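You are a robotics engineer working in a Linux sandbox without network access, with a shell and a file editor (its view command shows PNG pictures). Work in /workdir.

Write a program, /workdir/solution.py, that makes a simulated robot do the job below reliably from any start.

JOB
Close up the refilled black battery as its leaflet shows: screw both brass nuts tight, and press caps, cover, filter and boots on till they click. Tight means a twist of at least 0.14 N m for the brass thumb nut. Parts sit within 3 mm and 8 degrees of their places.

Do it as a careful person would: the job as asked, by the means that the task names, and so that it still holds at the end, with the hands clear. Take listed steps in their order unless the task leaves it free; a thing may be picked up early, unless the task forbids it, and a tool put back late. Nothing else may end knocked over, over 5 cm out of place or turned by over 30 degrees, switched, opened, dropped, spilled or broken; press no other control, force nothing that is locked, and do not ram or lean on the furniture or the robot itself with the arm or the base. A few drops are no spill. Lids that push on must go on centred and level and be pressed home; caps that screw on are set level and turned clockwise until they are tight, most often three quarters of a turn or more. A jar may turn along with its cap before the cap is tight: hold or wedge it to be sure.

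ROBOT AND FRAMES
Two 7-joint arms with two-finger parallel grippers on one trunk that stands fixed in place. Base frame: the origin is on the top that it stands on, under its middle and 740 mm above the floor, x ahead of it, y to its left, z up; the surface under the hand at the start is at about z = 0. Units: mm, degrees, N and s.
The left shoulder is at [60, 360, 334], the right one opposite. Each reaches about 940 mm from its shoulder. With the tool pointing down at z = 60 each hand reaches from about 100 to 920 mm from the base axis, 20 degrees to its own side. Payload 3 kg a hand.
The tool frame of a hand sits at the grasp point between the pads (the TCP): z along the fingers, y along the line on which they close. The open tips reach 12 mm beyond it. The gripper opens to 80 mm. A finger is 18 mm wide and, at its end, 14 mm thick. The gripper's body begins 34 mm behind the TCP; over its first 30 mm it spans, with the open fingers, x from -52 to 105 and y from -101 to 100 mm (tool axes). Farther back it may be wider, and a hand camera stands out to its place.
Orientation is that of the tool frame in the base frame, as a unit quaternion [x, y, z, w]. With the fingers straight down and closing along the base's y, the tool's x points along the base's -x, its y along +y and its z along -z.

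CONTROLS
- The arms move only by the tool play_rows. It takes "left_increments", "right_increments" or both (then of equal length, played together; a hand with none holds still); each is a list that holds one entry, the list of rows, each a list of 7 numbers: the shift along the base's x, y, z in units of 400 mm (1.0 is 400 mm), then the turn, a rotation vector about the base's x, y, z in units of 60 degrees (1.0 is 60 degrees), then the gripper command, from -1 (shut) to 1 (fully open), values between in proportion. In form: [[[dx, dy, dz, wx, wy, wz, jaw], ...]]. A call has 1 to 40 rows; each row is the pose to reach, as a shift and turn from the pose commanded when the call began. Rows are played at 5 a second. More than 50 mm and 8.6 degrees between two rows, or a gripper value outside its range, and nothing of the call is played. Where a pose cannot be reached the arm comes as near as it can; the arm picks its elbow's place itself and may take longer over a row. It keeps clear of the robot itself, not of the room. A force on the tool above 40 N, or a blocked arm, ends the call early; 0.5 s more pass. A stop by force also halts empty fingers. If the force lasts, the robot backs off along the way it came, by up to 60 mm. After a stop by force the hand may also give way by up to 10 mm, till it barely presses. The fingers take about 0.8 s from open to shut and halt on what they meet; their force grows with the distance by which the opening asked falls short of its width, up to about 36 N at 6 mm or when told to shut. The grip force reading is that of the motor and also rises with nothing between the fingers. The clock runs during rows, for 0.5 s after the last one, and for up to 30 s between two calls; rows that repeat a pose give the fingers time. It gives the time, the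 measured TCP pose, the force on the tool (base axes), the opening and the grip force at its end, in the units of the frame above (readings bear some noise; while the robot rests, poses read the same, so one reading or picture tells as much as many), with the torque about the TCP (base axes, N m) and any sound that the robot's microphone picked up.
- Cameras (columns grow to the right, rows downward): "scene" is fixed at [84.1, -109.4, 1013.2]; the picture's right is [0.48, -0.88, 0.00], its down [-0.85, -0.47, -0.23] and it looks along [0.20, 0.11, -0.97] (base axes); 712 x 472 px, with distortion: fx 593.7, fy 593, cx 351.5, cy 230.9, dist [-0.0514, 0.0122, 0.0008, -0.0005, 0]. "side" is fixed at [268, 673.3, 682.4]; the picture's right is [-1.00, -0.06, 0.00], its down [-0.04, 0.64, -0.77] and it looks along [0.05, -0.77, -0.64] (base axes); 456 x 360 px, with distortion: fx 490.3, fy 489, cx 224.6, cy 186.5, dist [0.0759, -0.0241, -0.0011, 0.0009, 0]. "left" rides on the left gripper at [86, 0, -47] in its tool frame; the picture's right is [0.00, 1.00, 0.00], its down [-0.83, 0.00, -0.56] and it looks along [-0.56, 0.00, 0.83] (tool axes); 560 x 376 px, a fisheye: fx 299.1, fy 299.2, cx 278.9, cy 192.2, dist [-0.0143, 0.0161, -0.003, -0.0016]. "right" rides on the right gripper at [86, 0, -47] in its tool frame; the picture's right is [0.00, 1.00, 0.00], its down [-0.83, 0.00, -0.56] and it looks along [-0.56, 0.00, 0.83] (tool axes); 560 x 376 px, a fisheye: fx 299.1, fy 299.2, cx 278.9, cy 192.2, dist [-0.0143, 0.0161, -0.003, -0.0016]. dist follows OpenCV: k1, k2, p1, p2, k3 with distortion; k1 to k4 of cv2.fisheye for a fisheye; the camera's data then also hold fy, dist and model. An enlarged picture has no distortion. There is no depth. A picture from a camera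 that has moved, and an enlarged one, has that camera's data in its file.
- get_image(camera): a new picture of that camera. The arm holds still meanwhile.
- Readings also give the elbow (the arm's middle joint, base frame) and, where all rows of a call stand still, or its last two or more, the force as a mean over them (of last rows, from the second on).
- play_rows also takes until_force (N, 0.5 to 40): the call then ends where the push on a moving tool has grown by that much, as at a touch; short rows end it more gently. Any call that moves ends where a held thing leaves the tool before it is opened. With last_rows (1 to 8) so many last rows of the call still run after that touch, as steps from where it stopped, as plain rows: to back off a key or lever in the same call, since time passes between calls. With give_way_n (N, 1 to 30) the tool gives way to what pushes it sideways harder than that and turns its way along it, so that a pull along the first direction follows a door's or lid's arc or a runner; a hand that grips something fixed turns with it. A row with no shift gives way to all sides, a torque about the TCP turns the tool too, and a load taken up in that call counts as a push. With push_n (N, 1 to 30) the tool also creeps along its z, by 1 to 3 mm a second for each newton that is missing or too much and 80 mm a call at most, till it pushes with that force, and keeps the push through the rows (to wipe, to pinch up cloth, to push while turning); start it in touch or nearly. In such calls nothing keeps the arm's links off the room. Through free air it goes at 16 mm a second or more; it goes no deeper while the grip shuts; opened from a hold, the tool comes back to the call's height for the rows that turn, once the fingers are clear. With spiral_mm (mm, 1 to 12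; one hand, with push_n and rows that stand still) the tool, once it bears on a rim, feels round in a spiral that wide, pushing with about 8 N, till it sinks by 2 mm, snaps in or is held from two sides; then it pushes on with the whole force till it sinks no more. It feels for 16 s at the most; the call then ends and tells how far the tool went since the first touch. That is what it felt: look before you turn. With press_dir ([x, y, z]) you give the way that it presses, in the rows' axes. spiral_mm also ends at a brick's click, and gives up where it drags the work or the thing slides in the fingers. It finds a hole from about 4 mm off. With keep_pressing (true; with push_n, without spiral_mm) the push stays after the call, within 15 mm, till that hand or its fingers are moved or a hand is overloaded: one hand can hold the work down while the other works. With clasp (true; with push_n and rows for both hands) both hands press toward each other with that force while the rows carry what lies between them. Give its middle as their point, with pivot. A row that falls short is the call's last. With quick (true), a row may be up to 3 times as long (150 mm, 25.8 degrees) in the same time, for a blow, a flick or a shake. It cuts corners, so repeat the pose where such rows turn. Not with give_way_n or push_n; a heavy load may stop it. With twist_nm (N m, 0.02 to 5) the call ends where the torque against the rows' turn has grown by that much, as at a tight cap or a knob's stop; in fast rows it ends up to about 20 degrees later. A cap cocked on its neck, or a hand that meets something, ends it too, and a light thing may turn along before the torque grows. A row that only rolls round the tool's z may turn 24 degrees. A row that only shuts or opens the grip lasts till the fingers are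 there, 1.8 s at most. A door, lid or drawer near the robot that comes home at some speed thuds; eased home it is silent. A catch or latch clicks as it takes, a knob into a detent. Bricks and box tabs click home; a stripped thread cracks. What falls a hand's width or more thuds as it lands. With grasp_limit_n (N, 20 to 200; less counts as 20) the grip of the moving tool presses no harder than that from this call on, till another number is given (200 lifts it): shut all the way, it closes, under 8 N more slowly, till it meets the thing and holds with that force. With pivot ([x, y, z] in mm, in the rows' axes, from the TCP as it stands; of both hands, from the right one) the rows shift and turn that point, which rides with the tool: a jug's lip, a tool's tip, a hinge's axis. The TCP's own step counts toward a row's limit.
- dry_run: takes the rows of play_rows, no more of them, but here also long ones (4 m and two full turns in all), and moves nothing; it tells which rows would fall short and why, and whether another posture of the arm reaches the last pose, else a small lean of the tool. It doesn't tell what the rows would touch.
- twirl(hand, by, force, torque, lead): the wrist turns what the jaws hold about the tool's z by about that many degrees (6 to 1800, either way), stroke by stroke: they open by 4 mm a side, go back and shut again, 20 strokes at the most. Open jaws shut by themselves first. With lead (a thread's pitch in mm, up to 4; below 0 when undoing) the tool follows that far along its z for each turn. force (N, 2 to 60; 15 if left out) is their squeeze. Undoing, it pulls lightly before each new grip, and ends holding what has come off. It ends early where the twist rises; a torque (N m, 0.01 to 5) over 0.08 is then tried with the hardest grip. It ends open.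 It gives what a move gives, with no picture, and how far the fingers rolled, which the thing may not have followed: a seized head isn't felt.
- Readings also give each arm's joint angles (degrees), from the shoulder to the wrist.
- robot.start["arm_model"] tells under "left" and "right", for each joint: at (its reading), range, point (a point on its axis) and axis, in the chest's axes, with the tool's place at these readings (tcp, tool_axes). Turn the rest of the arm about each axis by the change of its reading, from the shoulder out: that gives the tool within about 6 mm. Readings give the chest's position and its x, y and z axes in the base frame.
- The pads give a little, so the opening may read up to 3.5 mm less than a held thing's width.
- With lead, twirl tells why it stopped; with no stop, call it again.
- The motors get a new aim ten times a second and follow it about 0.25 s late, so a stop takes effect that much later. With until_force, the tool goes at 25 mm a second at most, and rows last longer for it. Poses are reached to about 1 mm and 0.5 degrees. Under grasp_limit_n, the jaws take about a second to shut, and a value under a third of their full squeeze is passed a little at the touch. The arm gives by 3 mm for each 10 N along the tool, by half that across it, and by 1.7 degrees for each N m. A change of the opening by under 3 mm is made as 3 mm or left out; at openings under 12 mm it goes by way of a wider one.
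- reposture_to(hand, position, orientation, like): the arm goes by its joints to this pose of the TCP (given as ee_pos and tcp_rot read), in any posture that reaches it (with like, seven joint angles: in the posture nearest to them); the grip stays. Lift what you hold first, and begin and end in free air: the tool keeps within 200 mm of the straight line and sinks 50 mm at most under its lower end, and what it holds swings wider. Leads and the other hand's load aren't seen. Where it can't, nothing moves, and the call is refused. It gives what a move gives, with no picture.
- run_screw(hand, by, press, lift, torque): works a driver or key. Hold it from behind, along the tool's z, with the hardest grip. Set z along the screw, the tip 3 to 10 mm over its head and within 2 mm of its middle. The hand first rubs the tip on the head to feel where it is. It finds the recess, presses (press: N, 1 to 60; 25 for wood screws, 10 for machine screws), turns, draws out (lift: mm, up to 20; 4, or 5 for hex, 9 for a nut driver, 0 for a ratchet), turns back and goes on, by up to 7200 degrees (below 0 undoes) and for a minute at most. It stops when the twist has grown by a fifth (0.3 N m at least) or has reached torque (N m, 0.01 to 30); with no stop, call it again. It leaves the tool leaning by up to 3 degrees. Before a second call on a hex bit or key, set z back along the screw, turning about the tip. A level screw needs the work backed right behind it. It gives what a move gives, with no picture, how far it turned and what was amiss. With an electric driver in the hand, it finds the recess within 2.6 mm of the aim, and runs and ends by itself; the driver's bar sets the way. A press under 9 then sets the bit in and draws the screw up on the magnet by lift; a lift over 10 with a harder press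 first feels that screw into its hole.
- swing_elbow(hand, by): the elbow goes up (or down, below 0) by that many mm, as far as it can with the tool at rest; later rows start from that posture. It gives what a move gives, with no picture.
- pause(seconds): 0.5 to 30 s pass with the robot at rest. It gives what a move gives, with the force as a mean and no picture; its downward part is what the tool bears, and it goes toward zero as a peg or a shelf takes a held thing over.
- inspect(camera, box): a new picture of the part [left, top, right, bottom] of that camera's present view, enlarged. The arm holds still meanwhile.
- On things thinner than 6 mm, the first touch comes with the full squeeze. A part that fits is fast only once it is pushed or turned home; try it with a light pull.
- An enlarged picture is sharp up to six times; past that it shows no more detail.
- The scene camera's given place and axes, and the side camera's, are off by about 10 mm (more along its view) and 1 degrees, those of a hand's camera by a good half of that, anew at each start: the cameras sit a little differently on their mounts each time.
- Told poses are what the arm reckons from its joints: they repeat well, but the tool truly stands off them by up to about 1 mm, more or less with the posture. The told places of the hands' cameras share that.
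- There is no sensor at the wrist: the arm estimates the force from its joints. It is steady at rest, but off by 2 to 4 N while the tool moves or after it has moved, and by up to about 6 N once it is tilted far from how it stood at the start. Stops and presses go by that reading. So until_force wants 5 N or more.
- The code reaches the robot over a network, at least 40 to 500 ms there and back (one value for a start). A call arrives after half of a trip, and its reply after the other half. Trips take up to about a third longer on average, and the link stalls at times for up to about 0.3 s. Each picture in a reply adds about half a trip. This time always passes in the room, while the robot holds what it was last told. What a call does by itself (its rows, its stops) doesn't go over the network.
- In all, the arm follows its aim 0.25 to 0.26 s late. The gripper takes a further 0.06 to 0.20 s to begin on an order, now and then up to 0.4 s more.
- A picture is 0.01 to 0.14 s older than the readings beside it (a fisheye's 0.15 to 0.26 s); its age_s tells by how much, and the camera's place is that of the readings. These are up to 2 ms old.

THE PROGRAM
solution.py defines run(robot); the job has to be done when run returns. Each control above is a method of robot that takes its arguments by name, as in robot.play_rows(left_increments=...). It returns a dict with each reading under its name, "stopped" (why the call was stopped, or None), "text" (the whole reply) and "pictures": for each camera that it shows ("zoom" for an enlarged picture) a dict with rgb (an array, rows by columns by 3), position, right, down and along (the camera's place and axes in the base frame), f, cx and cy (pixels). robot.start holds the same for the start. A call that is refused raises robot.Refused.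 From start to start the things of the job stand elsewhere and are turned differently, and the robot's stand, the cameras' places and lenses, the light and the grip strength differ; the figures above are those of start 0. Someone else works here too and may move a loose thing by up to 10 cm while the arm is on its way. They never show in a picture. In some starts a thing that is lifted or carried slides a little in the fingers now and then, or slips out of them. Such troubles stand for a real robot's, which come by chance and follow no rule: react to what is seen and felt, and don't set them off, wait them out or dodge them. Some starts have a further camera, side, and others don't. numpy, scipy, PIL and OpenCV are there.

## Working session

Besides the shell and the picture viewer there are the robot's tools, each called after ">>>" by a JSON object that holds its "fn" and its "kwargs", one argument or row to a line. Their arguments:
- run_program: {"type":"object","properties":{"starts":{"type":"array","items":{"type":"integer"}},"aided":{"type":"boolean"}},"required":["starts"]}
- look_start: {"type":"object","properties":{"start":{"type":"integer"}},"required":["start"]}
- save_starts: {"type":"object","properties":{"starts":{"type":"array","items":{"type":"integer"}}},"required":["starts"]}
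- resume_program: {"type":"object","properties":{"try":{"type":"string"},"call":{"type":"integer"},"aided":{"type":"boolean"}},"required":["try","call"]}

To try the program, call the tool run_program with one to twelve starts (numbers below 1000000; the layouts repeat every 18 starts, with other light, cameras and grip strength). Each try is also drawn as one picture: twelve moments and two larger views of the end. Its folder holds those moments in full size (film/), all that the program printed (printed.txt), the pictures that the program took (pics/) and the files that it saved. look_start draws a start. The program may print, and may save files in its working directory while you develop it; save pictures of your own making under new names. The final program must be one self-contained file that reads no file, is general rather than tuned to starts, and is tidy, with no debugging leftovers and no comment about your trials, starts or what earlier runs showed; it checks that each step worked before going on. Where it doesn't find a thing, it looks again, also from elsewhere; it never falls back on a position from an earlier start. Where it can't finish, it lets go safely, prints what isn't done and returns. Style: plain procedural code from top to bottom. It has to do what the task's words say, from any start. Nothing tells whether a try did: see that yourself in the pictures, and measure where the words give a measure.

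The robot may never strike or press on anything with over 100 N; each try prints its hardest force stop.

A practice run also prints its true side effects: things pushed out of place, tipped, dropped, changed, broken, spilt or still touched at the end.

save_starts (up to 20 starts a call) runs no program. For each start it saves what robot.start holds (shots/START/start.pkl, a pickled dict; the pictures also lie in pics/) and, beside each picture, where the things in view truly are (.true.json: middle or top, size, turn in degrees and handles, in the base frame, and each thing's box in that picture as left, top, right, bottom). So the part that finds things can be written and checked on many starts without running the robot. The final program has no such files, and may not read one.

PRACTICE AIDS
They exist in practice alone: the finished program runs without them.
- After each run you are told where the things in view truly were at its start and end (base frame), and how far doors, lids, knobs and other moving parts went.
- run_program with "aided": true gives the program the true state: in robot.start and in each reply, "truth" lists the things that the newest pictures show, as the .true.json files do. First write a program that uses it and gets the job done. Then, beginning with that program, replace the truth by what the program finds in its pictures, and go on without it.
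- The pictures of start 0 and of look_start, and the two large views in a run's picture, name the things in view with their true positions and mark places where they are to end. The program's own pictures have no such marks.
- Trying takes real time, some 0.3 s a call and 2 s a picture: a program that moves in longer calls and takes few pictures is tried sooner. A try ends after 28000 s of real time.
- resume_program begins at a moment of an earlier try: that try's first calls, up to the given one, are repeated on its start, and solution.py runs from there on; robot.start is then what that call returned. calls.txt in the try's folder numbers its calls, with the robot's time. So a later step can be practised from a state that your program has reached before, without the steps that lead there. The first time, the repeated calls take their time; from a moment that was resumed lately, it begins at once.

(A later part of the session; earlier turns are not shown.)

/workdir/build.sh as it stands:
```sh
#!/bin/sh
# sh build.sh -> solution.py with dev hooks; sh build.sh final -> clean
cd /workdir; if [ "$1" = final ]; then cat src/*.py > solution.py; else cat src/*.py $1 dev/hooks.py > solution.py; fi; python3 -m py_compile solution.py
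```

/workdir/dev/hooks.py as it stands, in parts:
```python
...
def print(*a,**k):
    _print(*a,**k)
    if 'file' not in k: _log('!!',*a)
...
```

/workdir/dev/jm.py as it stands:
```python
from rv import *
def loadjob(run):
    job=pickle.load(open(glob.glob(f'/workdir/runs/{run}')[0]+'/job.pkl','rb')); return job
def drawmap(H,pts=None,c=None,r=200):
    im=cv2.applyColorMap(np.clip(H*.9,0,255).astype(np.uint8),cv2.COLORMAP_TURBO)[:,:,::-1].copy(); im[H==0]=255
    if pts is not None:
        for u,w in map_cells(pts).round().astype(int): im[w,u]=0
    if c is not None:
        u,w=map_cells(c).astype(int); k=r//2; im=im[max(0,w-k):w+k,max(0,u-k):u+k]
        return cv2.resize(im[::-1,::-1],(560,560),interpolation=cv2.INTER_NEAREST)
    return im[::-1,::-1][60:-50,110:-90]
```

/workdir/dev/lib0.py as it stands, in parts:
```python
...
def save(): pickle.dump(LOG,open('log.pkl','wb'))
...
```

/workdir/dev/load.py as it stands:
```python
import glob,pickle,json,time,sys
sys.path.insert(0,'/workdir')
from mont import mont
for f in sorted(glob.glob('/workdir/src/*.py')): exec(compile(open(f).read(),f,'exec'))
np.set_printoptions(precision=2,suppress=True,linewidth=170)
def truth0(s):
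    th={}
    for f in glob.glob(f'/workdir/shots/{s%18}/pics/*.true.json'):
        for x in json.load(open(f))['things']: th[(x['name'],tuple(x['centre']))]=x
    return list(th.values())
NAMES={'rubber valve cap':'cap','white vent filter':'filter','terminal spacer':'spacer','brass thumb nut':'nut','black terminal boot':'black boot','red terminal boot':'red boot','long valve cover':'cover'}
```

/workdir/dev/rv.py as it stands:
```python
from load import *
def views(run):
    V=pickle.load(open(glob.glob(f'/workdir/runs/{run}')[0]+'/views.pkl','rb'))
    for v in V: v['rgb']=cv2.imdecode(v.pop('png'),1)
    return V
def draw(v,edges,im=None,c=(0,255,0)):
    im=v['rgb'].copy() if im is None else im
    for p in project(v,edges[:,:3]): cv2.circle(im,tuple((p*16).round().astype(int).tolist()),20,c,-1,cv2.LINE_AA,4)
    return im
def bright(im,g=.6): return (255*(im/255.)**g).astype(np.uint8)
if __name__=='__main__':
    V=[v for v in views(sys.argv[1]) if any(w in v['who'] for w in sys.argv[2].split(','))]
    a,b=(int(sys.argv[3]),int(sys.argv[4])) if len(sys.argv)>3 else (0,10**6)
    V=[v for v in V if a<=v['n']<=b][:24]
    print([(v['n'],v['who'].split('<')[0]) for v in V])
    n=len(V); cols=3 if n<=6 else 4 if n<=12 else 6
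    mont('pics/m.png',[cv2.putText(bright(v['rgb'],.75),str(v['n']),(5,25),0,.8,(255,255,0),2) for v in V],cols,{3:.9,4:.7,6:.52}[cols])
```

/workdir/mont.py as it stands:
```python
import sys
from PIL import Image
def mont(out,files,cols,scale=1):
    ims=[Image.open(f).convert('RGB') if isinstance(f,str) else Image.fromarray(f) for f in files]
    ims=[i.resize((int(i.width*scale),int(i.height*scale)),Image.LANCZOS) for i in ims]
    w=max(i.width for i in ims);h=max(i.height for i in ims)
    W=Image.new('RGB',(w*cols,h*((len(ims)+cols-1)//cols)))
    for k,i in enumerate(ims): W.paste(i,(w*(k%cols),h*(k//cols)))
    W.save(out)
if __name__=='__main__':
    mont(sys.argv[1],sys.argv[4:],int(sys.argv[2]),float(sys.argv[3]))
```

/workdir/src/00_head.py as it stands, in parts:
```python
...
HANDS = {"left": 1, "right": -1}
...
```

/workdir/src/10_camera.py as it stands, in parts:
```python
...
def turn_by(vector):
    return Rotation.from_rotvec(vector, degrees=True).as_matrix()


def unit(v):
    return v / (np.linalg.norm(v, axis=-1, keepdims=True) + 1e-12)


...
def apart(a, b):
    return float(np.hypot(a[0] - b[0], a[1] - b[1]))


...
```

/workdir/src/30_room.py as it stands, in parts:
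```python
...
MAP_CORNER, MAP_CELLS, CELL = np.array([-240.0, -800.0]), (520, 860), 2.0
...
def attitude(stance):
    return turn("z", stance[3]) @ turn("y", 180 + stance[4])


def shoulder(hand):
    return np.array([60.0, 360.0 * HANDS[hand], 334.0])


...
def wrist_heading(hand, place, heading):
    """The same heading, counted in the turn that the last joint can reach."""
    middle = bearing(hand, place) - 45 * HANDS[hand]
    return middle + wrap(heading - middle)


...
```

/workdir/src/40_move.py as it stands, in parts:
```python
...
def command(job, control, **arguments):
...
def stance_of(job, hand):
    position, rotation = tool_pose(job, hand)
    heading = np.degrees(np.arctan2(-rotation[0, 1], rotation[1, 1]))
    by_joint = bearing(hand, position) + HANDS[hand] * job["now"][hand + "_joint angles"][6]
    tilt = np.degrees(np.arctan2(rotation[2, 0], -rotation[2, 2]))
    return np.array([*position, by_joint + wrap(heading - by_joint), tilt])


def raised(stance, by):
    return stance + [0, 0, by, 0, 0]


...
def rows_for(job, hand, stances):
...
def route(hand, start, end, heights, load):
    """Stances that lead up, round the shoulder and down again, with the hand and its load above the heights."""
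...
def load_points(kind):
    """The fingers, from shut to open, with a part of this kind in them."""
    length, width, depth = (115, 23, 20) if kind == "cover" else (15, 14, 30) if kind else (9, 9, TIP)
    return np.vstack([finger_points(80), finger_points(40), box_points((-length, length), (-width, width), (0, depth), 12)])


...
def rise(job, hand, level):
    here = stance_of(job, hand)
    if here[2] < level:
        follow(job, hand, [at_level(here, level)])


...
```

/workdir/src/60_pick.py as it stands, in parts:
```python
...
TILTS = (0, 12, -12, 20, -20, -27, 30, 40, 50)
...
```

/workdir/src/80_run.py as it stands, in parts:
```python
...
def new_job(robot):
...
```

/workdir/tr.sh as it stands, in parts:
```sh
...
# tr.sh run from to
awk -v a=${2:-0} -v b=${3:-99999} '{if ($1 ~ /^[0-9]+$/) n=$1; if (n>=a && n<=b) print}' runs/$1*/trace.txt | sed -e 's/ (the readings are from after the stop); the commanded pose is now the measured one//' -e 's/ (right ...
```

View /workdir/pics/m.png

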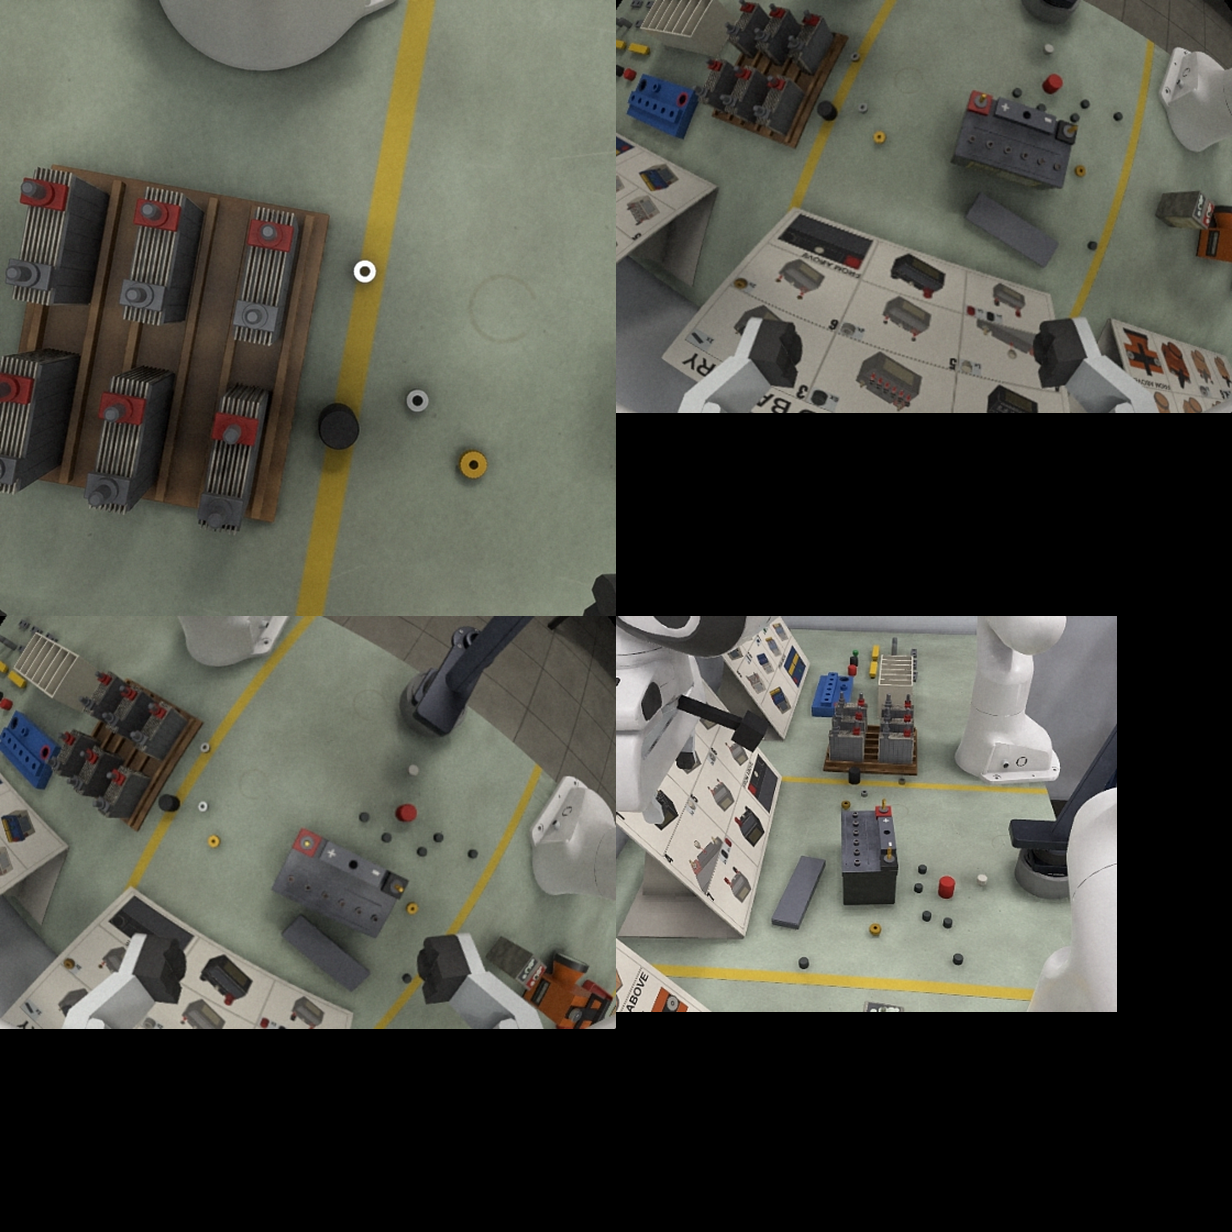

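```bash
cd /workdir && f(){ n=$(grep -n -m1 -E "$2" runs/016_start$1/trace.txt | cut -d: -f1); echo "=== $1"; sed -n "$((n-$3)),$((n+$4))p" runs/016_start$1/trace.txt | sed -e 's/ (the readings are from after the stop); the commanded pose is now the measured one//' -e 's/ (right hand)//;s/ (left hand)//;s/, /,/g' -e 's/Tz [-0-9.]* //' | cut -c1-${5:-150}; }; f 21 "passed its limit" 4 1; f 25 "passed its limit" 4 1;  f 28 "passed its limit" 3 1; f 34 "passed its limit" 3 1; f 29 "fell short" 6 8 260; echo; grep -E "chose|dry" runs/016_start20/trace.txt | sed -n '18,30p' | cut -c1-260
```

```text
=== 21
341 582.0 press_on_top  l [185.9,-58.0,137.1] F [-1.3,-1.0,-1.1] w 25.5 0.0  
342 583.5 press_on_top  l [185.9,-58.0,137.1] F [-1.3,-1.0,-1.2] w 0.0 27.9  
343 585.8 press_on_top  l [186.5,-56.9,123.2] F [-0.6,0.5,2.0] w 0.0 27.4  
344 589.1 press_on_top  l [185.5,-57.6,119.2] F [-0.4,0.3,1.9] w 0.0 27.6  stopped in row 14: TOUCH
345 592.0 press<press_on_top  l [185.6,-57.8,116.8] F [-0.4,0.1,1.1] w 0.0 0.0  heard: snap | stopped in row 11: the force on the tool passed its limi
346 593.3 press_on_top  l [185.8,-57.4,140.5] F [0.2,-0.2,-0.2] w 0.0 0.1  
=== 25
266 447.4 bring_in<set_on  r [162.2,10.2,118.6] F [1.8,1.1,-0.6] w 43.1 31.3  
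267 451.9 bring_in<set_on  r [162.5,11.0,98.9] F [-1.9,-2.1,4.0] w 43.1 31.1  
268 453.2 bring_in<set_on  r [162.3,10.6,98.9] F [0.2,-0.2,3.5] w 43.1 30.9  
269 454.3 set_on  r [162.3,10.6,98.9] F [0.1,-0.3,3.5] w 43.1 30.8  
270 456.2 press<set_on  r [162.1,10.6,98.1] F [0.1,0.4,-2.6] w 43.1 31.2  heard: snap | stopped in row 6: the force on the tool passed its limit at 52
271 457.7 let_go<set_on  r [162.7,10.7,99.2] F [2.1,1.6,-0.7] w 47.4 0.8  
=== 28
207 396.8 press_on_top  r [251.5,-49.3,128.6] F [0.7,-1.0,-0.2] w 0.0 26.5  
208 399.5 press_on_top  r [250.9,-49.1,108.0] F [-0.3,1.1,3.4] w 0.0 26.6  
209 402.5 press_on_top  r [251.1,-48.7,104.7] F [-2.0,0.1,4.0] w 0.0 26.1  stopped in row 10: TOUCH
210 404.7 press<press_on_top  r [251.8,-48.4,103.7] F [0.4,0.6,4.7] w 0.3 0.1  heard: snap | stopped in row 6: the force on the tool passed its limit 
211 406.4 press_on_top  r [251.1,-47.6,127.8] F [-1.8,0.8,0.5] w 0.0 0.1  
=== 34
780 1129.9 bring_in<set_on  l [309.7,-6.7,117.8] F [1.7,0.0,1.0] w 13.9 7.4  
   measure_hold<bring_in [-0. -0. -5.] 0.61
782 1132.6 bring_in<set_on  l [310.1,-6.1,98.7] F [1.0,-0.1,1.1] w 13.9 7.4  
783 1134.0 bring_in<set_on  l [310.1,-6.3,95.7] F [1.1,0.3,0.4] w 13.9 7.2  stopped in row 5: the force on the tool passed its limit at 40 N
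784 1135.6 bring_in<set_on  l [310.0,-6.2,111.7] F [-0.2,1.0,0.5] w 13.9 7.0  
=== 29
362   dry l row 5,6,7 (row 5: the arm would meet the other arm; short by 0.0 mm and 13.0 degrees; another posture of the arm reaches the last pose)
363   dry l row 7 (row 7: the arm would meet the other arm; short by 79.0 mm and 2.0 degrees; another posture of the arm reaches the last pose)
364   dry l row 1,2,3,4,5,6,7 (row 1: the arm would meet the other arm; short by 22.0 mm and 0.0 degrees; another posture of the arm reaches the last pose)
  chose None
365   dry l row 1,2,3,4,5,6 (row 1: the arm would meet the other arm; short by 26.0 mm and 0.0 degrees; another posture of the arm reaches the last pose)
366 550.6 park<take_turn  l [160.2,-201.9,244.2] F [2.3,2.8,-0.1] w 23.0 0.0  left hand out of reach,approached as far as the arm can: row 4 (row 4: the arm would meet the other arm; short by 8.0 mm and 0.0 degrees)
!! cap: the arm fell short of its aim
367   dry l row 5,6,7 (row 5: the arm would meet the other arm; short by 34.0 mm and 4.0 degrees; another posture of the arm reaches the last pose)
368   dry l row 5,6,7 (row 5: the arm would meet the other arm; short by 6.0 mm and 17.0 degrees; another posture of the arm reaches the last pose)
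369   dry l row 1,2,3,4,5,6,7 (row 1: the arm would meet the other arm; short by 23.0 mm and 0.0 degrees; no clear posture reaches the last pose from here; it does with the tool 
370   dry l row 1,2,3,4,5,6,7 (row 1: the arm would meet the other arm; short by 22.0 mm and 0.0 degrees; another posture of the arm reaches the last pose)
371   dry l row 1,2,3,4,5,6,7 (row 1: the arm would meet the other arm; short by 20.0 mm and 0.0 degrees; another posture of the arm reaches the last pose)
372   dry l row 4,5,6,7 (row 4: the arm would meet the other arm; short by 0.0 mm and 8.0 degrees; no clear posture reaches the last pose from here; it does with the tool turned by 
373   dry l row 5,6,7 (row 5: the arm would meet the other arm; short by 8.0 mm and 6.0 degrees; another posture of the arm reaches the last pose)
374   dry l row 1,2,3,4,5,6,7 (row 1: the arm would meet the other arm; short by 23.0 mm and 0.0 degrees; another posture of the arm reaches the last pose)

  chose (2.0, 'left', [150.0, -55.0, 98.0, -26.0, 0.0], [58, -2, 20, 151, 2, 31, 51])
  chose None
  chose (1.7, 'left', [268.0, -179.0, 333.0, -4.0, 34.0], [46, 17, 15, 97, 24, 86, 52])
  chose None
  chose (5.1, 'left', [226.0, -177.0, 19.0, -220.0, -27.0], [33, 42, 40, 104, -14, 67, -141])
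  chose None
  chose None
  chose None
  chose None
  chose None
  chose None
  chose None
  chose None
```

```bash
cd /workdir && cat > f.sh <<'EOF'
#!/bin/bash
# f.sh run pattern before after width
n=$(grep -n -m1 -E "$2" runs/$1/trace.txt | cut -d: -f1); echo "=== $1"; sed -n "$((n-$3)),$((n+$4))p" runs/$1/trace.txt | sed -e 's/ (the readings are from after the stop)//;s/; the commanded pose is now the measured one//' -e 's/ (right hand)//;s/ (left hand)//;s/, /,/g' -e 's/Tz [-0-9.]* //' -e 's/the arm would //;s/another posture of the arm reaches the last pose/OTHERPOSTURE/;s/no clear posture reaches the last pose from here/NOPOSTURE/;s/row [0-9,]* (row/(row/;s/the force on the tool passed its limit at/LIMIT/;s/<set_on//;s/<fetch//' | cut -c1-${5:-150}
EOF
chmod +x f.sh; ./f.sh 016_start29 "no longer" 4 14 140; ./f.sh 016_start21 "no hand" 12 0 150; ./f.sh 016_start25 "no hand" 14 0 150; ./f.sh 016_start26 "out of this" 15 0 190;  ./f.sh 016_start33 "out of this" 10 0 190
```

```text
=== 016_start29
172 262.2 pick_up  r [118.2,-97.1,96.7] F [2.3,-1.9,0.9] w 23.0 0.1  
  sight cap [118.7 -98. ] 0.93
174 267.6 lower<pick_up  r [118.8,-97.8,25.8] F [0.4,-0.2,0.9] w 23.0 0.0  
175 269.6 lower<pick_up  r [118.8,-98.0,16.7] F [0.9,-0.7,2.6] w 23.0 0.0  
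!! cap: the cap is no longer where it was seen
177 271.9 recover  r [119.1,-98.3,170.3] F [1.2,-0.1,-1.2] w 23.0 0.0  
179 276.7 look_down<recover  r [148.5,-66.7,393.3] F [1.1,-1.8,-0.8] w 23.0 0.1  
  chose (0.5,'right',[148.0,-67.0,393.0,46.0,34.0],[-16,-60,58,128,33,125,-26])
180 278.2 look_down<recover  r [148.5,-66.7,393.3] F [0.8,-1.6,-0.8] w 80.0 0.0  
  battery [332.13 -64.72  -0.55 178.3 ] 0.93 131
183   dry r  (row 6: meet the robot's body; short by 11.0 mm and 0.0 degrees; NOPOSTURE; it does with the tool turned by [
184   dry r  (row 6: meet the robot's body; short by 20.0 mm and 0.0 degrees; NOPOSTURE; it does with the tool turned by [
185   dry r  (row 6: meet the robot's body; short by 11.0 mm and 0.0 degrees; NOPOSTURE; it does with the tool turned by [
186   dry r  (row 5: meet the other arm; short by 9.0 mm and 4.0 degrees; NOPOSTURE; it does with the tool turned by [5
187   dry r  (row 6: meet the robot's body; short by 10.0 mm and 0.0 degrees; NOPOSTURE; it does with the tool turned by [
188   dry r  (row 6: meet the robot's body; short by 11.0 mm and 0.0 degrees; NOPOSTURE; it does with the tool turned by [
189   dry r  (row 6: meet the robot's body; short by 11.0 mm and 0.0 degrees; NOPOSTURE; it does with the tool turned by [
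  chose None
191 286.8 look_down  r [298.8,-135.7,333.1] F [0.1,1.2,0.6] w 80.0 0.2  
=== 016_start21
   measure_hold<bring_in [-0. -0. -0.] 0.78
395 683.1 bring_in  l [212.4,-113.1,131.9] F [0.1,1.9,2.7] w 12.2 40.2  
396 685.6 bring_in  l [212.1,-113.4,124.5] F [0.8,0.8,2.7] w 12.2 40.2  
397 688.5 bring_in  l [212.0,-113.3,108.2] F [-1.6,-0.1,2.0] w 12.2 39.6  
398 689.8 let_go  l [212.0,-113.3,108.2] F [-1.6,-0.1,2.0] w 23.2 0.1  
399 691.0 seen_above_home  l [212.2,-112.7,146.6] F [-0.9,-1.8,-1.0] w 23.2 0.1  
   seen_above_home [-0.3  0.   0.9] 0.84
401 692.6   l [211.9,-112.8,149.5] F [-1.3,-1.4,-1.7] w 23.2 0.1  
== STEP spacer True 8
  chose None
  chose None
  chose None
!! spacer: no hand can get at the spacer
=== 016_start25
396   dry r  (row 5: meet the other arm; short by 39.0 mm and 4.0 degrees; OTHERPOSTURE)
397   dry l (row 5: joint 2,4 at its end (1 is at the shoulder); short by 105.0 mm and 18.0 degrees; OTHERPOSTURE)
398   dry r  (row 5: meet the other arm; short by 24.0 mm and 1.0 degrees; OTHERPOSTURE)
399   dry r  (row 5: meet the other arm; short by 13.0 mm and 4.0 degrees; OTHERPOSTURE)
400   dry r  (row 5: meet the other arm; short by 39.0 mm and 4.0 degrees; OTHERPOSTURE)
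401   dry l (row 5: meet the robot's body; short by 40.0 mm and 4.0 degrees; OTHERPOSTURE)
402   dry r  (row 5: meet the other arm; short by 29.0 mm and 3.0 degrees; OTHERPOSTURE)
403   dry r  (row 5: meet the other arm; short by 31.0 mm and 10.0 degrees; OTHERPOSTURE)
404   dry r  (row 5: meet the other arm; short by 27.0 mm and 10.0 degrees; OTHERPOSTURE)
405   dry r  (row 5: meet the other arm; short by 3.0 mm and 1.0 degrees; OTHERPOSTURE)
406   dry r  (row 5: meet the other arm; short by 15.0 mm and 5.0 degrees; OTHERPOSTURE)
407   dry r  (row 6: meet the other arm; short by 213.0 mm and 0.0 degrees; OTHERPOSTURE)
  chose None
  chose None
!! spacer: no hand can get at the spacer
=== 016_start26
  sight cap [333.9 103.7] 0.86
65 85.2 pick_up  r [333.3,103.3,16.8] F [-0.5,-0.4,0.4] w 13.1 2.1  
66 87.1 pick_up  r [333.9,103.2,96.5] F [-0.2,0.6,-0.1] w 13.1 1.9  
   measure_hold<pick_up [-0.   0.2 -0.6] 0.86
68   dry r  (row 3: meet the other arm; short by 5.0 mm and 0.0 degrees; NOPOSTURE; it does with the tool turned
69   dry r  (row 4: meet the other arm; short by 29.0 mm and 19.0 degrees; NOPOSTURE; it does with the tool turned 
70   dry r  (row 4: meet the other arm; short by 67.0 mm and 7.0 degrees; NOPOSTURE; it does with the tool turned b
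71   dry r  (row 3: meet the other arm; short by 3.0 mm and 0.0 degrees; NOPOSTURE; it does with the tool turned
72   dry r  (row 4: meet the other arm; short by 19.0 mm and 10.0 degrees; NOPOSTURE; it does with the tool turned 
73   dry r  (row 4: meet the other arm; short by 40.0 mm and 28.0 degrees; NOPOSTURE; it does with the tool turned 
74   dry r  (row 4: meet the other arm; short by 74.0 mm and 5.0 degrees; NOPOSTURE; it does with the tool turned b
75   dry r  (row 4: meet the other arm; short by 24.0 mm and 14.0 degrees; NOPOSTURE; it does with the tool turned 
76   dry r  (row 3: meet the other arm; short by 5.0 mm and 0.0 degrees; NOPOSTURE; it does with the tool turned
77   dry r  (row 4: meet the other arm; short by 34.0 mm and 24.0 degrees; NOPOSTURE; it does with the tool turned 
  chose None
!! cap: the cap's place is out of this hand's reach
=== 016_start33
313 566.2 fetch  r [421.5,-191.9,93.5] F [-1.2,-0.2,0.1] w 0.0 25.1  
  chose (0.1,'right',[421.0,-192.0,14.0,90.0,0.0],[-15,7,37,156,-14,19,-56])
314 567.7 pick_up  r [421.4,-191.9,93.5] F [-1.3,-0.3,-0.5] w 23.1 0.0  
  sight spacer [ 421.  -191.8] 0.97
316 572.1 lower<pick_up  r [421.0,-191.3,23.3] F [-0.5,0.8,0.0] w 23.1 0.1  
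317 574.1 lower<pick_up  r [420.8,-192.0,13.4] F [-0.5,-0.6,0.3] w 23.1 0.2  
318 575.4 pick_up  r [420.7,-192.0,13.5] F [-0.5,-0.5,0.4] w 13.0 32.1  
319 577.3 pick_up  r [421.1,-191.7,93.8] F [-0.6,0.2,-0.7] w 13.0 32.4  
   measure_hold<pick_up [-0.   0.  -0.1] 0.87
  chose None
!! spacer: the spacer's place is out of this hand's reach
```

```bash
cd /workdir && python3 - <<'EOF'
import pickle,numpy as np
d=pickle.load(open('shots/8/start.pkl','rb'))
for h in ('left','right'):
    m=d['arm_model'][h]; print(h, d[h+'_joint angles'], d[h+'_ee_pos'], d[h+'_elbow'])
    for k,v in m.items():
        if k=='joints':
            for j in v: print('  ',j)
        else: print(k,v)
EOF
cat > dev/s4.py <<'EOF'
from load import *
for s in range(18):
    T=truth0(s)
    print(s,[(NAMES.get(t['name'],'BAT')[:3],int(t['centre'][0]),int(t['centre'][1]))+((int(t['yaw']),) if t['name'][0] in 'rl' and 'b' in t['name'] and 'refil' in t['name'] else ()) for t in T if (t['name'] in NAMES and (t['centre'][0]<135 or abs(t['centre'][1])>280 and t['centre'][0]<260)) or t['name']=='refilled battery'])
EOF
python3 dev/s4.py
```

```text
left [-28.1, -35.8, -0.5, 147.0, -0.3, 68.8, -28.4] [374.2, 531.4, 369.5] [-43.8, 305.0, 639.0]
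at [-28.09, -35.76, -0.46, 146.99, -0.29, 68.83, -28.36]
range [[-164.0, 164.0], [-99.0, 99.0], [-164.0, 164.0], [6.0, 174.0], [-164.0, 164.0], [-33.0, 179.0], [-209.0, 119.0]]
point [[60.0, 360.0, 0.0], [60.0, 360.0, 0.0], [-102.9, 273.0, 256.4], [-44.2, 305.1, 304.7], [296.9, 489.7, 242.5], [296.9, 489.7, 242.5], [374.2, 531.5, 135.4]]
axis [[0.0, 0.0, -1.0], [-0.4709, 0.8822, 0.0], [0.5156, 0.2752, -0.8114], [-0.4766, 0.8791, -0.0047], [-0.8203, -0.4428, 0.3621], [-0.475, 0.88, 0.0], [0.0009, 0.0005, 1.0]]
slides [False, False, False, False, False, False, False]
tcp [374.1, 531.4, 35.4]
tool_axes [[-1.0, 0.0, 0.0009], [0.0, 1.0, -0.0005], [-0.0009, -0.0005, -1.0]]
right [31.5, 19.9, 4.1, 95.0, -1.6, 65.2, 36.1] [596.8, 17.1, 309.6] [215.0, -258.0, 603.0]
at [31.5, 19.89, 4.15, 94.98, -1.58, 65.17, 36.1]
range [[-164.0, 164.0], [-99.0, 99.0], [-164.0, 164.0], [6.0, 174.0], [-164.0, 164.0], [-33.0, 179.0], [-209.0, 119.0]]
point [[60.0, -360.0, 0.0], [60.0, -360.0, 0.0], [151.7, -303.8, 297.2], [214.5, -258.3, 269.2], [525.6, -34.6, 182.8], [525.6, -34.6, 182.8], [596.8, 17.2, 75.9]]
axis [[0.0, 0.0, 1.0], [-0.5226, 0.8526, 0.0], [0.2901, 0.1778, 0.9403], [-0.5792, 0.8148, 0.0246], [0.7338, 0.5342, -0.4198], [-0.5887, 0.8083, -0.0005], [0.0005, -0.0002, -1.0]]
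slides [False, False, False, False, False, False, False]
tcp [596.8, 17.2, -24.1]
tool_axes [[-1.0, 0.0005, -0.0005], [0.0005, 1.0, -0.0002], [0.0005, -0.0002, -1.0]]
0 [('BAT', 305, 13, 96), ('fil', 110, 26)]
1 [('BAT', 228, -80, -85), ('spa', 120, -168), ('spa', 91, 0), ('cap', 60, -56), ('red', 21, -100)]
2 [('BAT', 152, -78, 154), ('cap', -3, -198), ('fil', 186, -298)]
3 [('BAT', 214, -45, 114), ('spa', 114, -65), ('spa', 94, -113), ('cap', 60, -214), ('bla', 114, -205)]
4 [('BAT', 261, -30, -101), ('cov', 126, 198), ('red', 130, -148)]
5 [('BAT', 344, -103, -1), ('cap', 100, -98), ('cap', 114, -9), ('cap', 121, -56), ('nut', 245, -312), ('red', 53, -148)]
6 [('BAT', 323, 9, 94)]
7 [('BAT', 170, 28, -24), ('spa', 133, 134), ('cap', 62, 175)]
8 [('BAT', 56, 160, -121), ('cap', 165, 442), ('cap', 73, 517), ('cap', 221, 342), ('cov', 253, 472), ('fil', 224, 300), ('bla', 117, 24)]
9 [('BAT', 269, -34, 5), ('spa', 132, -101), ('cap', 72, 130), ('bla', 128, 4)]
10 [('BAT', 271, -16, -93), ('cap', 49, 149), ('nut', 88, -108)]
11 [('BAT', 332, -65, 178), ('cap', 119, -97), ('nut', 88, -45)]
12 [('BAT', 296, -20, -92)]
13 [('BAT', 301, -123, 8), ('cap', 43, 75)]
14 [('BAT', 298, -20, -90)]
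15 [('BAT', 136, 115, 16), ('spa', 238, -321), ('nut', 88, -97)]
16 [('BAT', 292, -64, 90), ('cap', 91, 160), ('nut', 80, -242)]
17 [('BAT', 274, -55, 98), ('bla', 94, -46)]
```

```bash
cd /workdir && cat > dev/s3.py <<'EOF'
from jm import *
from PIL import Image
ims=[np.array(Image.open(f).convert('RGB')) for f in glob.glob('shots/8/pics/*scene.png')+sorted(glob.glob('runs/016_start26/film/*'))[-2:]]
print(sorted(glob.glob('runs/016_start26/film/*'))[-3:],[i.shape for i in ims])
h=470; ims=[cv2.resize(i,(i.shape[1]*h//i.shape[0],h),interpolation=cv2.INTER_AREA) for i in ims]
Image.fromarray(np.hstack(ims)).save('pics/m.png')
EOF
python3 dev/s3.py
```

```text
['runs/016_start26/film/09_228s.png', 'runs/016_start26/film/10_287s.png', 'runs/016_start26/film/11_328s.png'] [(472, 712, 3), (400, 640, 3), (400, 640, 3)]
```

View /workdir/pics/m.png

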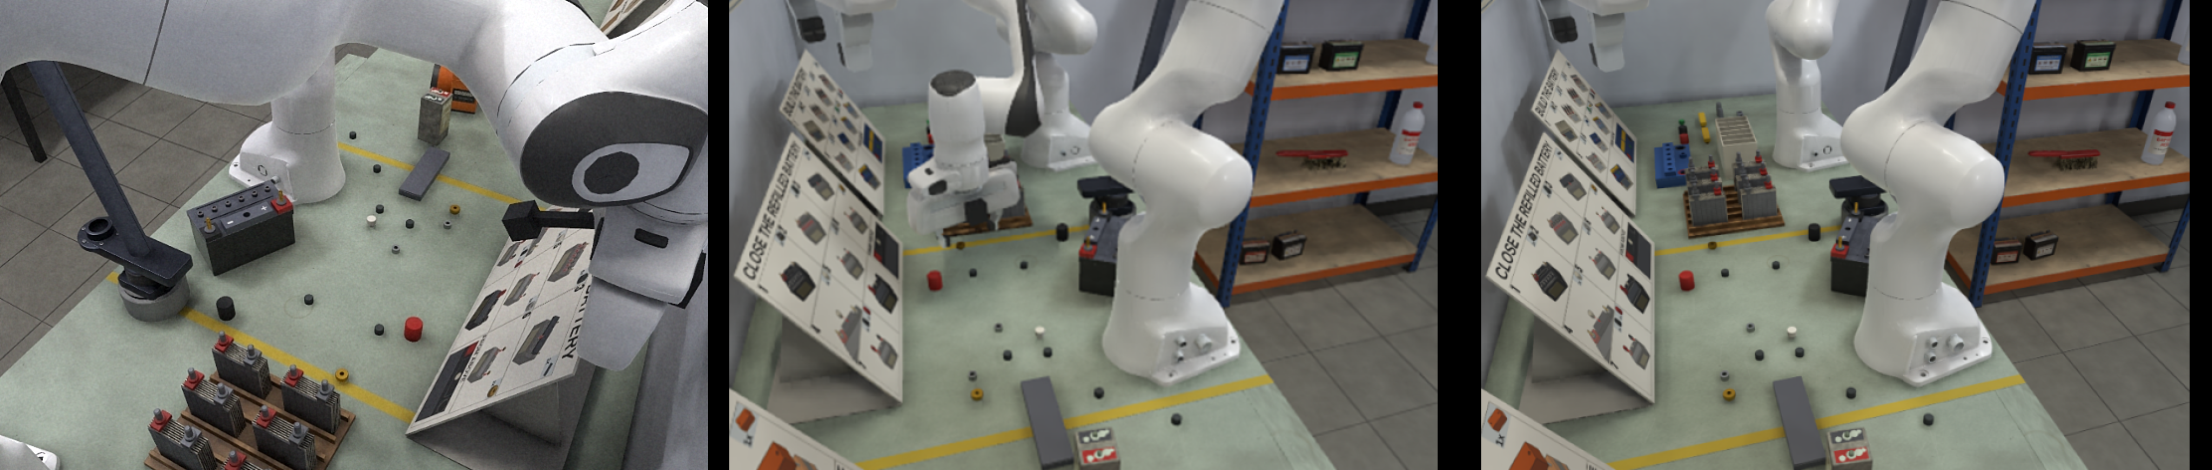

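```bash
cd /workdir && cat > dev/kin.py <<'EOF'
from load import *
M=pickle.load(open('/workdir/shots/8/start.pkl','rb'))['arm_model']
def fk(hand,q,full=False):
    m=M[hand]; R=np.eye(3); t=np.zeros(3); P=[];A=[]
    for a,p,ax,qq in zip(m['at'],m['point'],m['axis'],q):
        p=np.array(p); P.append(R@p+t+[0,0,334.2]); A.append(R@unit(np.array(ax)))
        r=turn_by(unit(np.array(ax))*(qq-a)); t=t+R@(p-r@p); R=R@r
    pos=R@m['tcp']+t+[0,0,334.2]; rot=R@np.array(m['tool_axes']).T
    return (pos,rot,np.array(P),np.array(A)) if full else (pos,rot)
def ik(hand,stance,like,w=.02):
    lo,hi=np.array(M[hand]['range']).T
    def res(q):
        p,r=fk(hand,q); return np.r_[p-stance[:3],3*Rotation.from_matrix(r@attitude(stance).T).as_rotvec(degrees=True),w*(q-like)]
    s=least_squares(res,np.clip(like,lo+1,hi-1),bounds=(lo,hi)); return s.x,np.linalg.norm(s.fun[:6])
if __name__=='__main__':
    for rest in ([420,520,560,24,0],[480,470,520,15,0],[470,450,540,13,0]):
      for like in ([-24,-25,0,105,0,100,0],[-90,15,80,100,-15,85,0],[-110,15,100,100,-15,85,0]):
        q,e=ik('left',np.array(rest,float),np.array(like,float)); print(rest,q.round(),round(e,1),fk('left',q,1)[2][3].round(),fk('right',q)[0].round())
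EOF
python3 dev/kin.py
```

```text
[420, 520, 560, 24, 0] [-24. -27.   0. 112.   0.  95.   0.] 0.0 [ -4. 331. 653.] [ 420. -520.  560.]
[420, 520, 560, 24, 0] [-73. -35.  32. 111.  18.  98. -19.] 0.0 [ 66. 230. 634.] [ 420. -520.  560.]
[420, 520, 560, 24, 0] [-138.   42.  140.  111.  -26.  103.   27.] 0.0 [-28. 510. 611.] [ 420. -520.  560.]
[480, 470, 520, 15, 0] [-20. -22.   4. 114.   2.  88.  -1.] 0.0 [ 23. 340. 658.] [ 480. -470.  520.]
[480, 470, 520, 15, 0] [-69. -31.  40. 113.  19.  92. -18.] 0.0 [ 70. 240. 638.] [ 480. -470.  520.]
[480, 470, 520, 15, 0] [-129.   37.  134.  112.  -25.   95.   24.] 0.0 [ 15. 508. 622.] [ 480. -470.  520.]
[470, 450, 540, 13, 0] [-19. -24.   5. 112.   2.  91.  -1.] 0.0 [ 14. 336. 657.] [ 470. -450.  540.]
[470, 450, 540, 13, 0] [-66. -33.  38. 111.  20.  95. -18.] 0.0 [ 60. 232. 635.] [ 470. -450.  540.]
[470, 450, 540, 13, 0] [-128.   38.  137.  111.  -25.   98.   25.] 0.0 [ 14. 509. 621.] [ 470. -450.  540.]
```

```bash
cd /workdir && cat > /tmp/k.py <<'EOF'
import sys; sys.path.insert(0,'dev')
from kin import *
for rest in ([480,480,700,16,0],[520,480,650,15,0],[520,480,600,15,0],[500,520,400,20,0]):
  for like in ([-20,0,0,80,0,100,0],[-90,15,75,80,-15,100,0]):
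    q,e=ik('left',np.array(rest,float),np.array(like,float)); print(rest,q.round(),round(e,1),fk('left',q,1)[2][3].round())
EOF
python3 /tmp/k.py
```

```text
[480, 480, 700, 16, 0] [-18.  -7.   2.  69.   0. 117.  -0.] 0.0 [104. 371. 658.]
[480, 480, 700, 16, 0] [-82. -13.  52.  69.  11. 118.  -9.] 0.0 [122. 331. 654.]
[520, 480, 650, 15, 0] [-18.  -6.   3.  77.   0. 108.   0.] 0.0 [108. 371. 657.]
[520, 480, 650, 15, 0] [-82. -12.  56.  77.  11. 109.  -8.] 0.0 [124. 329. 653.]
[520, 480, 600, 15, 0] [-18. -11.   3.  91.   0. 100.  -0.] 0.0 [ 83. 363. 660.]
[520, 480, 600, 15, 0] [-77. -19.  49.  90.  14. 102. -12.] 0.0 [110. 298. 651.]
[500, 520, 400, 20, 0] [-20. -16.   0. 126.  -0.  70.   0.] 0.0 [ 52. 357. 661.]
[500, 520, 400, 20, 0] [-74. -25.  47. 125.  19.  73. -16.] 0.0 [ 96. 263. 644.]
```

```bash
cd /workdir && cat > /tmp/k.py <<'EOF'
import sys; sys.path.insert(0,'dev')
from kin import *
for q in ([-15,0,0,60,0,120,0],[-90,0,75,60,0,120,0],[-15,0,0,70,0,110,0]): print(fk('left',q))
EOF
python3 /tmp/k.py | grep array | cut -c1-60
cat > dev/x4.py <<'EOF'
def run(robot):
    job=new_job(robot); seed=int(abs(robot.start['left_ee_pos'][0]*10+robot.start['right_ee_pos'][1]*1000)); rng=np.random.default_rng(seed)
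    def rest(hand,tuck):
        s=HANDS[hand]; r=np.array([520.,483*s,700,15*s,0])
        rep=command(job,'reposture_to',hand=hand,position=r[:3].tolist(),orientation=Rotation.from_matrix(attitude(r)).as_quat().tolist(),like=[-15-tuck,0,tuck,64,0,116,0])
        print(hand,rep[hand+'_joint angles'])
    for h in HANDS: rise(job,h,400)
    D=[]
    for hand in HANDS:
        for h in HANDS: rest(h,0 if h==hand else 75)
        s=HANDS[hand]
        for k in range(800):
            z=rng.choice([17,105]); tilt=0 if z>50 or rng.random()<.4 else rng.choice(TILTS)
            at=rng.uniform(-10,300),s*rng.uniform(-520,540)
            if min(apart(at,shoulder(h)) for h in HANDS)<120 or apart(at,(0,0))<70: continue
            st=np.array([*at,z,wrist_heading(hand,at,rng.uniform(0,360)),tilt]); ab=raised(st,80 if z<50 else 55)
            way=route(hand,stance_of(job,hand),ab,np.zeros(MAP_CELLS,np.float32),load_points(None))
            try: t=command(job,'dry_run',**{hand+'_increments':[rows_for(job,hand,way+[st])]})['text']
            except robot.Refused as e: t='refused '+str(e)
            D.append((hand,st,[l for l in t.splitlines() if 'row' in l or 'refused' in l]))
    _pk.dump(D,open('dry.pkl','wb'))
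EOF
sh build.sh dev/x4.py
```

```text
(array([506.1 , 479.54, 706.72]), array([[-0.97, -0.26,  0. 
(array([506.16, 479.56, 706.7 ]), array([[-0.97, -0.26, -0. 
(array([546.01, 490.23, 652.13]), array([[-0.97, -0.26,  0. 
```

>>> {"fn": "run_program", "kwargs": {
  "starts": [8,2,7],
  "aided": true
}}

```text
start 8: the program ran to its end; ended at 347 s after 1197 calls; force stops 0; side effects: none; picture: runs/017_start8/film.png
truly, at the start (base frame, mm): refilled battery middle [56.0, 160.0, 58.0], turned -121.0 degrees; terminal spacer middle [288.0, 265.0, 5.0], turned 55.0 degrees; terminal spacer middle [342.0, 361.0, 5.0], turned -16.0 degrees; rubber valve cap middle [336.0, 104.0, 6.0], turned -174.0 degrees; rubber valve cap middle [165.0, 442.0, 6.0], turned 67.0 degrees; rubber valve cap middle [73.0, 517.0, 6.0], turned 160.0 degrees; rubber valve cap middle [284.0, 332.0, 6.0], turned -35.0 degrees; rubber valve cap middle [214.0, 104.0, 6.0], turned -48.0 degrees; rubber valve cap middle [221.0, 342.0, 6.0], turned 88.0 degrees; long valve cover middle [253.0, 472.0, 7.0], turned 90.0 degrees; white vent filter middle [224.0, 300.0, 9.0], turned 163.0 degrees; brass thumb nut middle [340.0, 402.0, 6.0], turned 33.0 degrees; brass thumb nut middle [325.0, 8.0, 6.0], turned -133.0 degrees; red terminal boot middle [382.0, 122.0, 15.0], turned 83.0 degrees; black terminal boot middle [117.0, 24.0, 15.0], turned 57.0 degrees; leaflet middle [539.0, 177.0, 133.0], turned -91.0 degrees
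truly, at the end (base frame, mm): refilled battery middle [56.0, 160.0, 58.0], turned -121.0 degrees; terminal spacer middle [288.0, 265.0, 5.0], turned 55.0 degrees; terminal spacer middle [342.0, 361.0, 5.0], turned -16.0 degrees; rubber valve cap middle [336.0, 104.0, 6.0], turned -174.0 degrees; rubber valve cap middle [165.0, 442.0, 6.0], turned 67.0 degrees; rubber valve cap middle [73.0, 517.0, 6.0], turned 160.0 degrees; rubber valve cap middle [284.0, 332.0, 6.0], turned -35.0 degrees; rubber valve cap middle [214.0, 104.0, 6.0], turned -48.0 degrees; rubber valve cap middle [221.0, 342.0, 6.0], turned 88.0 degrees; long valve cover middle [253.0, 472.0, 7.0], turned 90.0 degrees; white vent filter middle [224.0, 300.0, 9.0], turned 163.0 degrees; brass thumb nut middle [340.0, 402.0, 6.0], turned 33.0 degrees; brass thumb nut middle [325.0, 8.0, 6.0], turned -133.0 degrees; red terminal boot middle [382.0, 122.0, 15.0], turned 83.0 degrees; black terminal boot middle [117.0, 24.0, 15.0], turned 57.0 degrees
left [-17.0, 2.2, 2.3, 58.4, -0.3, 119.4, 0.1]
right [-80.2, 6.0, 72.8, 58.3, -6.5, 119.7, 4.2]
left [-81.3, 6.2, 74.1, 58.5, -6.8, 119.6, 4.4]
right [-28.6, 2.4, 14.5, 58.2, -0.8, 119.7, 0.4]

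start 2: the program ran to its end; ended at 261 s after 1136 calls; force stops 0; side effects: none; picture: runs/017_start2/film.png
truly, at the start (base frame, mm): refilled battery middle [152.0, -78.0, 58.0], turned 154.0 degrees; terminal spacer middle [186.0, 66.0, 5.0], turned 163.0 degrees; terminal spacer middle [340.0, -122.0, 5.0], turned -28.0 degrees; rubber valve cap middle [245.0, 35.0, 6.0], turned 8.0 degrees; rubber valve cap middle [226.0, -178.0, 6.0], turned -71.0 degrees; rubber valve cap middle [369.0, -70.0, 6.0], turned 38.0 degrees; rubber valve cap middle [-3.0, -198.0, 6.0], turned 154.0 degrees; rubber valve cap middle [382.0, 16.0, 6.0], turned -52.0 degrees; rubber valve cap middle [355.0, -238.0, 6.0], turned -14.0 degrees; long valve cover middle [331.0, 77.0, 7.0], turned -90.0 degrees; white vent filter middle [186.0, -298.0, 9.0], turned -85.0 degrees; brass thumb nut middle [290.0, -259.0, 6.0], turned 98.0 degrees; brass thumb nut middle [158.0, -250.0, 6.0], turned -143.0 degrees; red terminal boot middle [243.0, -244.0, 15.0], turned 106.0 degrees; black terminal boot middle [375.0, -293.0, 15.0], turned 41.0 degrees; leaflet middle [553.0, -54.0, 133.0], turned -86.0 degrees
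truly, at the end (base frame, mm): refilled battery middle [152.0, -78.0, 58.0], turned 154.0 degrees; terminal spacer middle [186.0, 66.0, 5.0], turned 163.0 degrees; terminal spacer middle [340.0, -122.0, 5.0], turned -28.0 degrees; rubber valve cap middle [245.0, 35.0, 6.0], turned 8.0 degrees; rubber valve cap middle [226.0, -178.0, 6.0], turned -71.0 degrees; rubber valve cap middle [369.0, -70.0, 6.0], turned 38.0 degrees; rubber valve cap middle [-3.0, -198.0, 6.0], turned 154.0 degrees; rubber valve cap middle [382.0, 16.0, 6.0], turned -52.0 degrees; rubber valve cap middle [355.0, -238.0, 6.0], turned -14.0 degrees; long valve cover middle [331.0, 77.0, 7.0], turned -90.0 degrees; white vent filter middle [186.0, -298.0, 9.0], turned -85.0 degrees; brass thumb nut middle [290.0, -259.0, 6.0], turned 98.0 degrees; brass thumb nut middle [158.0, -250.0, 6.0], turned -143.0 degrees; red terminal boot middle [243.0, -244.0, 15.0], turned 106.0 degrees; black terminal boot middle [375.0, -293.0, 15.0], turned 41.0 degrees
left [2.6, 2.4, -18.6, 58.3, 1.0, 119.4, -0.4]
right [-81.6, 6.5, 75.2, 58.4, -7.6, 119.7, 4.6]
left [-80.1, 5.8, 72.5, 58.5, -6.1, 119.7, 4.1]
right [-31.5, 2.0, 17.5, 59.0, -0.9, 119.0, 0.3]

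start 7: the program ran to its end; ended at 96 s after 1178 calls; force stops 0; side effects: none; picture: runs/017_start7/film.png
truly, at the start (base frame, mm): refilled battery middle [170.0, 28.0, 58.0], turned -24.0 degrees; terminal spacer middle [133.0, 134.0, 5.0], turned -17.0 degrees; terminal spacer middle [264.0, -196.0, 5.0], turned -15.0 degrees; rubber valve cap middle [397.0, -68.0, 6.0], turned -90.0 degrees; rubber valve cap middle [220.0, 271.0, 6.0], turned -47.0 degrees; rubber valve cap middle [62.0, 175.0, 6.0], turned -20.0 degrees; rubber valve cap middle [304.0, 201.0, 6.0], turned 53.0 degrees; rubber valve cap middle [327.0, 28.0, 6.0], turned 138.0 degrees; rubber valve cap middle [331.0, -23.0, 6.0], turned 64.0 degrees; long valve cover middle [407.0, 229.0, 7.0], turned -110.0 degrees; white vent filter middle [186.0, -112.0, 9.0], turned -123.0 degrees; brass thumb nut middle [470.0, -202.0, 6.0], turned -23.0 degrees; brass thumb nut middle [328.0, 159.0, 6.0], turned 34.0 degrees; red terminal boot middle [343.0, -129.0, 15.0], turned -88.0 degrees; black terminal boot middle [289.0, -141.0, 15.0], turned 150.0 degrees; leaflet middle [621.0, 46.0, 133.0], turned -89.0 degrees
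truly, at the end (base frame, mm): refilled battery middle [170.0, 28.0, 58.0], turned -24.0 degrees; terminal spacer middle [133.0, 134.0, 5.0], turned -17.0 degrees; terminal spacer middle [264.0, -196.0, 5.0], turned -15.0 degrees; rubber valve cap middle [397.0, -68.0, 6.0], turned -90.0 degrees; rubber valve cap middle [220.0, 271.0, 6.0], turned -47.0 degrees; rubber valve cap middle [62.0, 175.0, 6.0], turned -20.0 degrees; rubber valve cap middle [304.0, 201.0, 6.0], turned 53.0 degrees; rubber valve cap middle [327.0, 28.0, 6.0], turned 138.0 degrees; rubber valve cap middle [331.0, -23.0, 6.0], turned 64.0 degrees; long valve cover middle [407.0, 229.0, 7.0], turned -110.0 degrees; white vent filter middle [186.0, -112.0, 9.0], turned -123.0 degrees; brass thumb nut middle [470.0, -202.0, 6.0], turned -23.0 degrees; brass thumb nut middle [328.0, 159.0, 6.0], turned 34.0 degrees; red terminal boot middle [343.0, -129.0, 15.0], turned -88.0 degrees; black terminal boot middle [289.0, -141.0, 15.0], turned 150.0 degrees
left [-12.6, 2.2, -2.6, 58.3, 0.2, 119.4, -0.2]
right [-81.4, 5.9, 73.9, 58.6, -6.3, 119.6, 4.1]
left [-79.1, 6.3, 72.3, 58.1, -7.1, 119.9, 4.6]
right [-28.2, 2.4, 14.0, 58.1, -0.6, 119.7, 0.5]
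```

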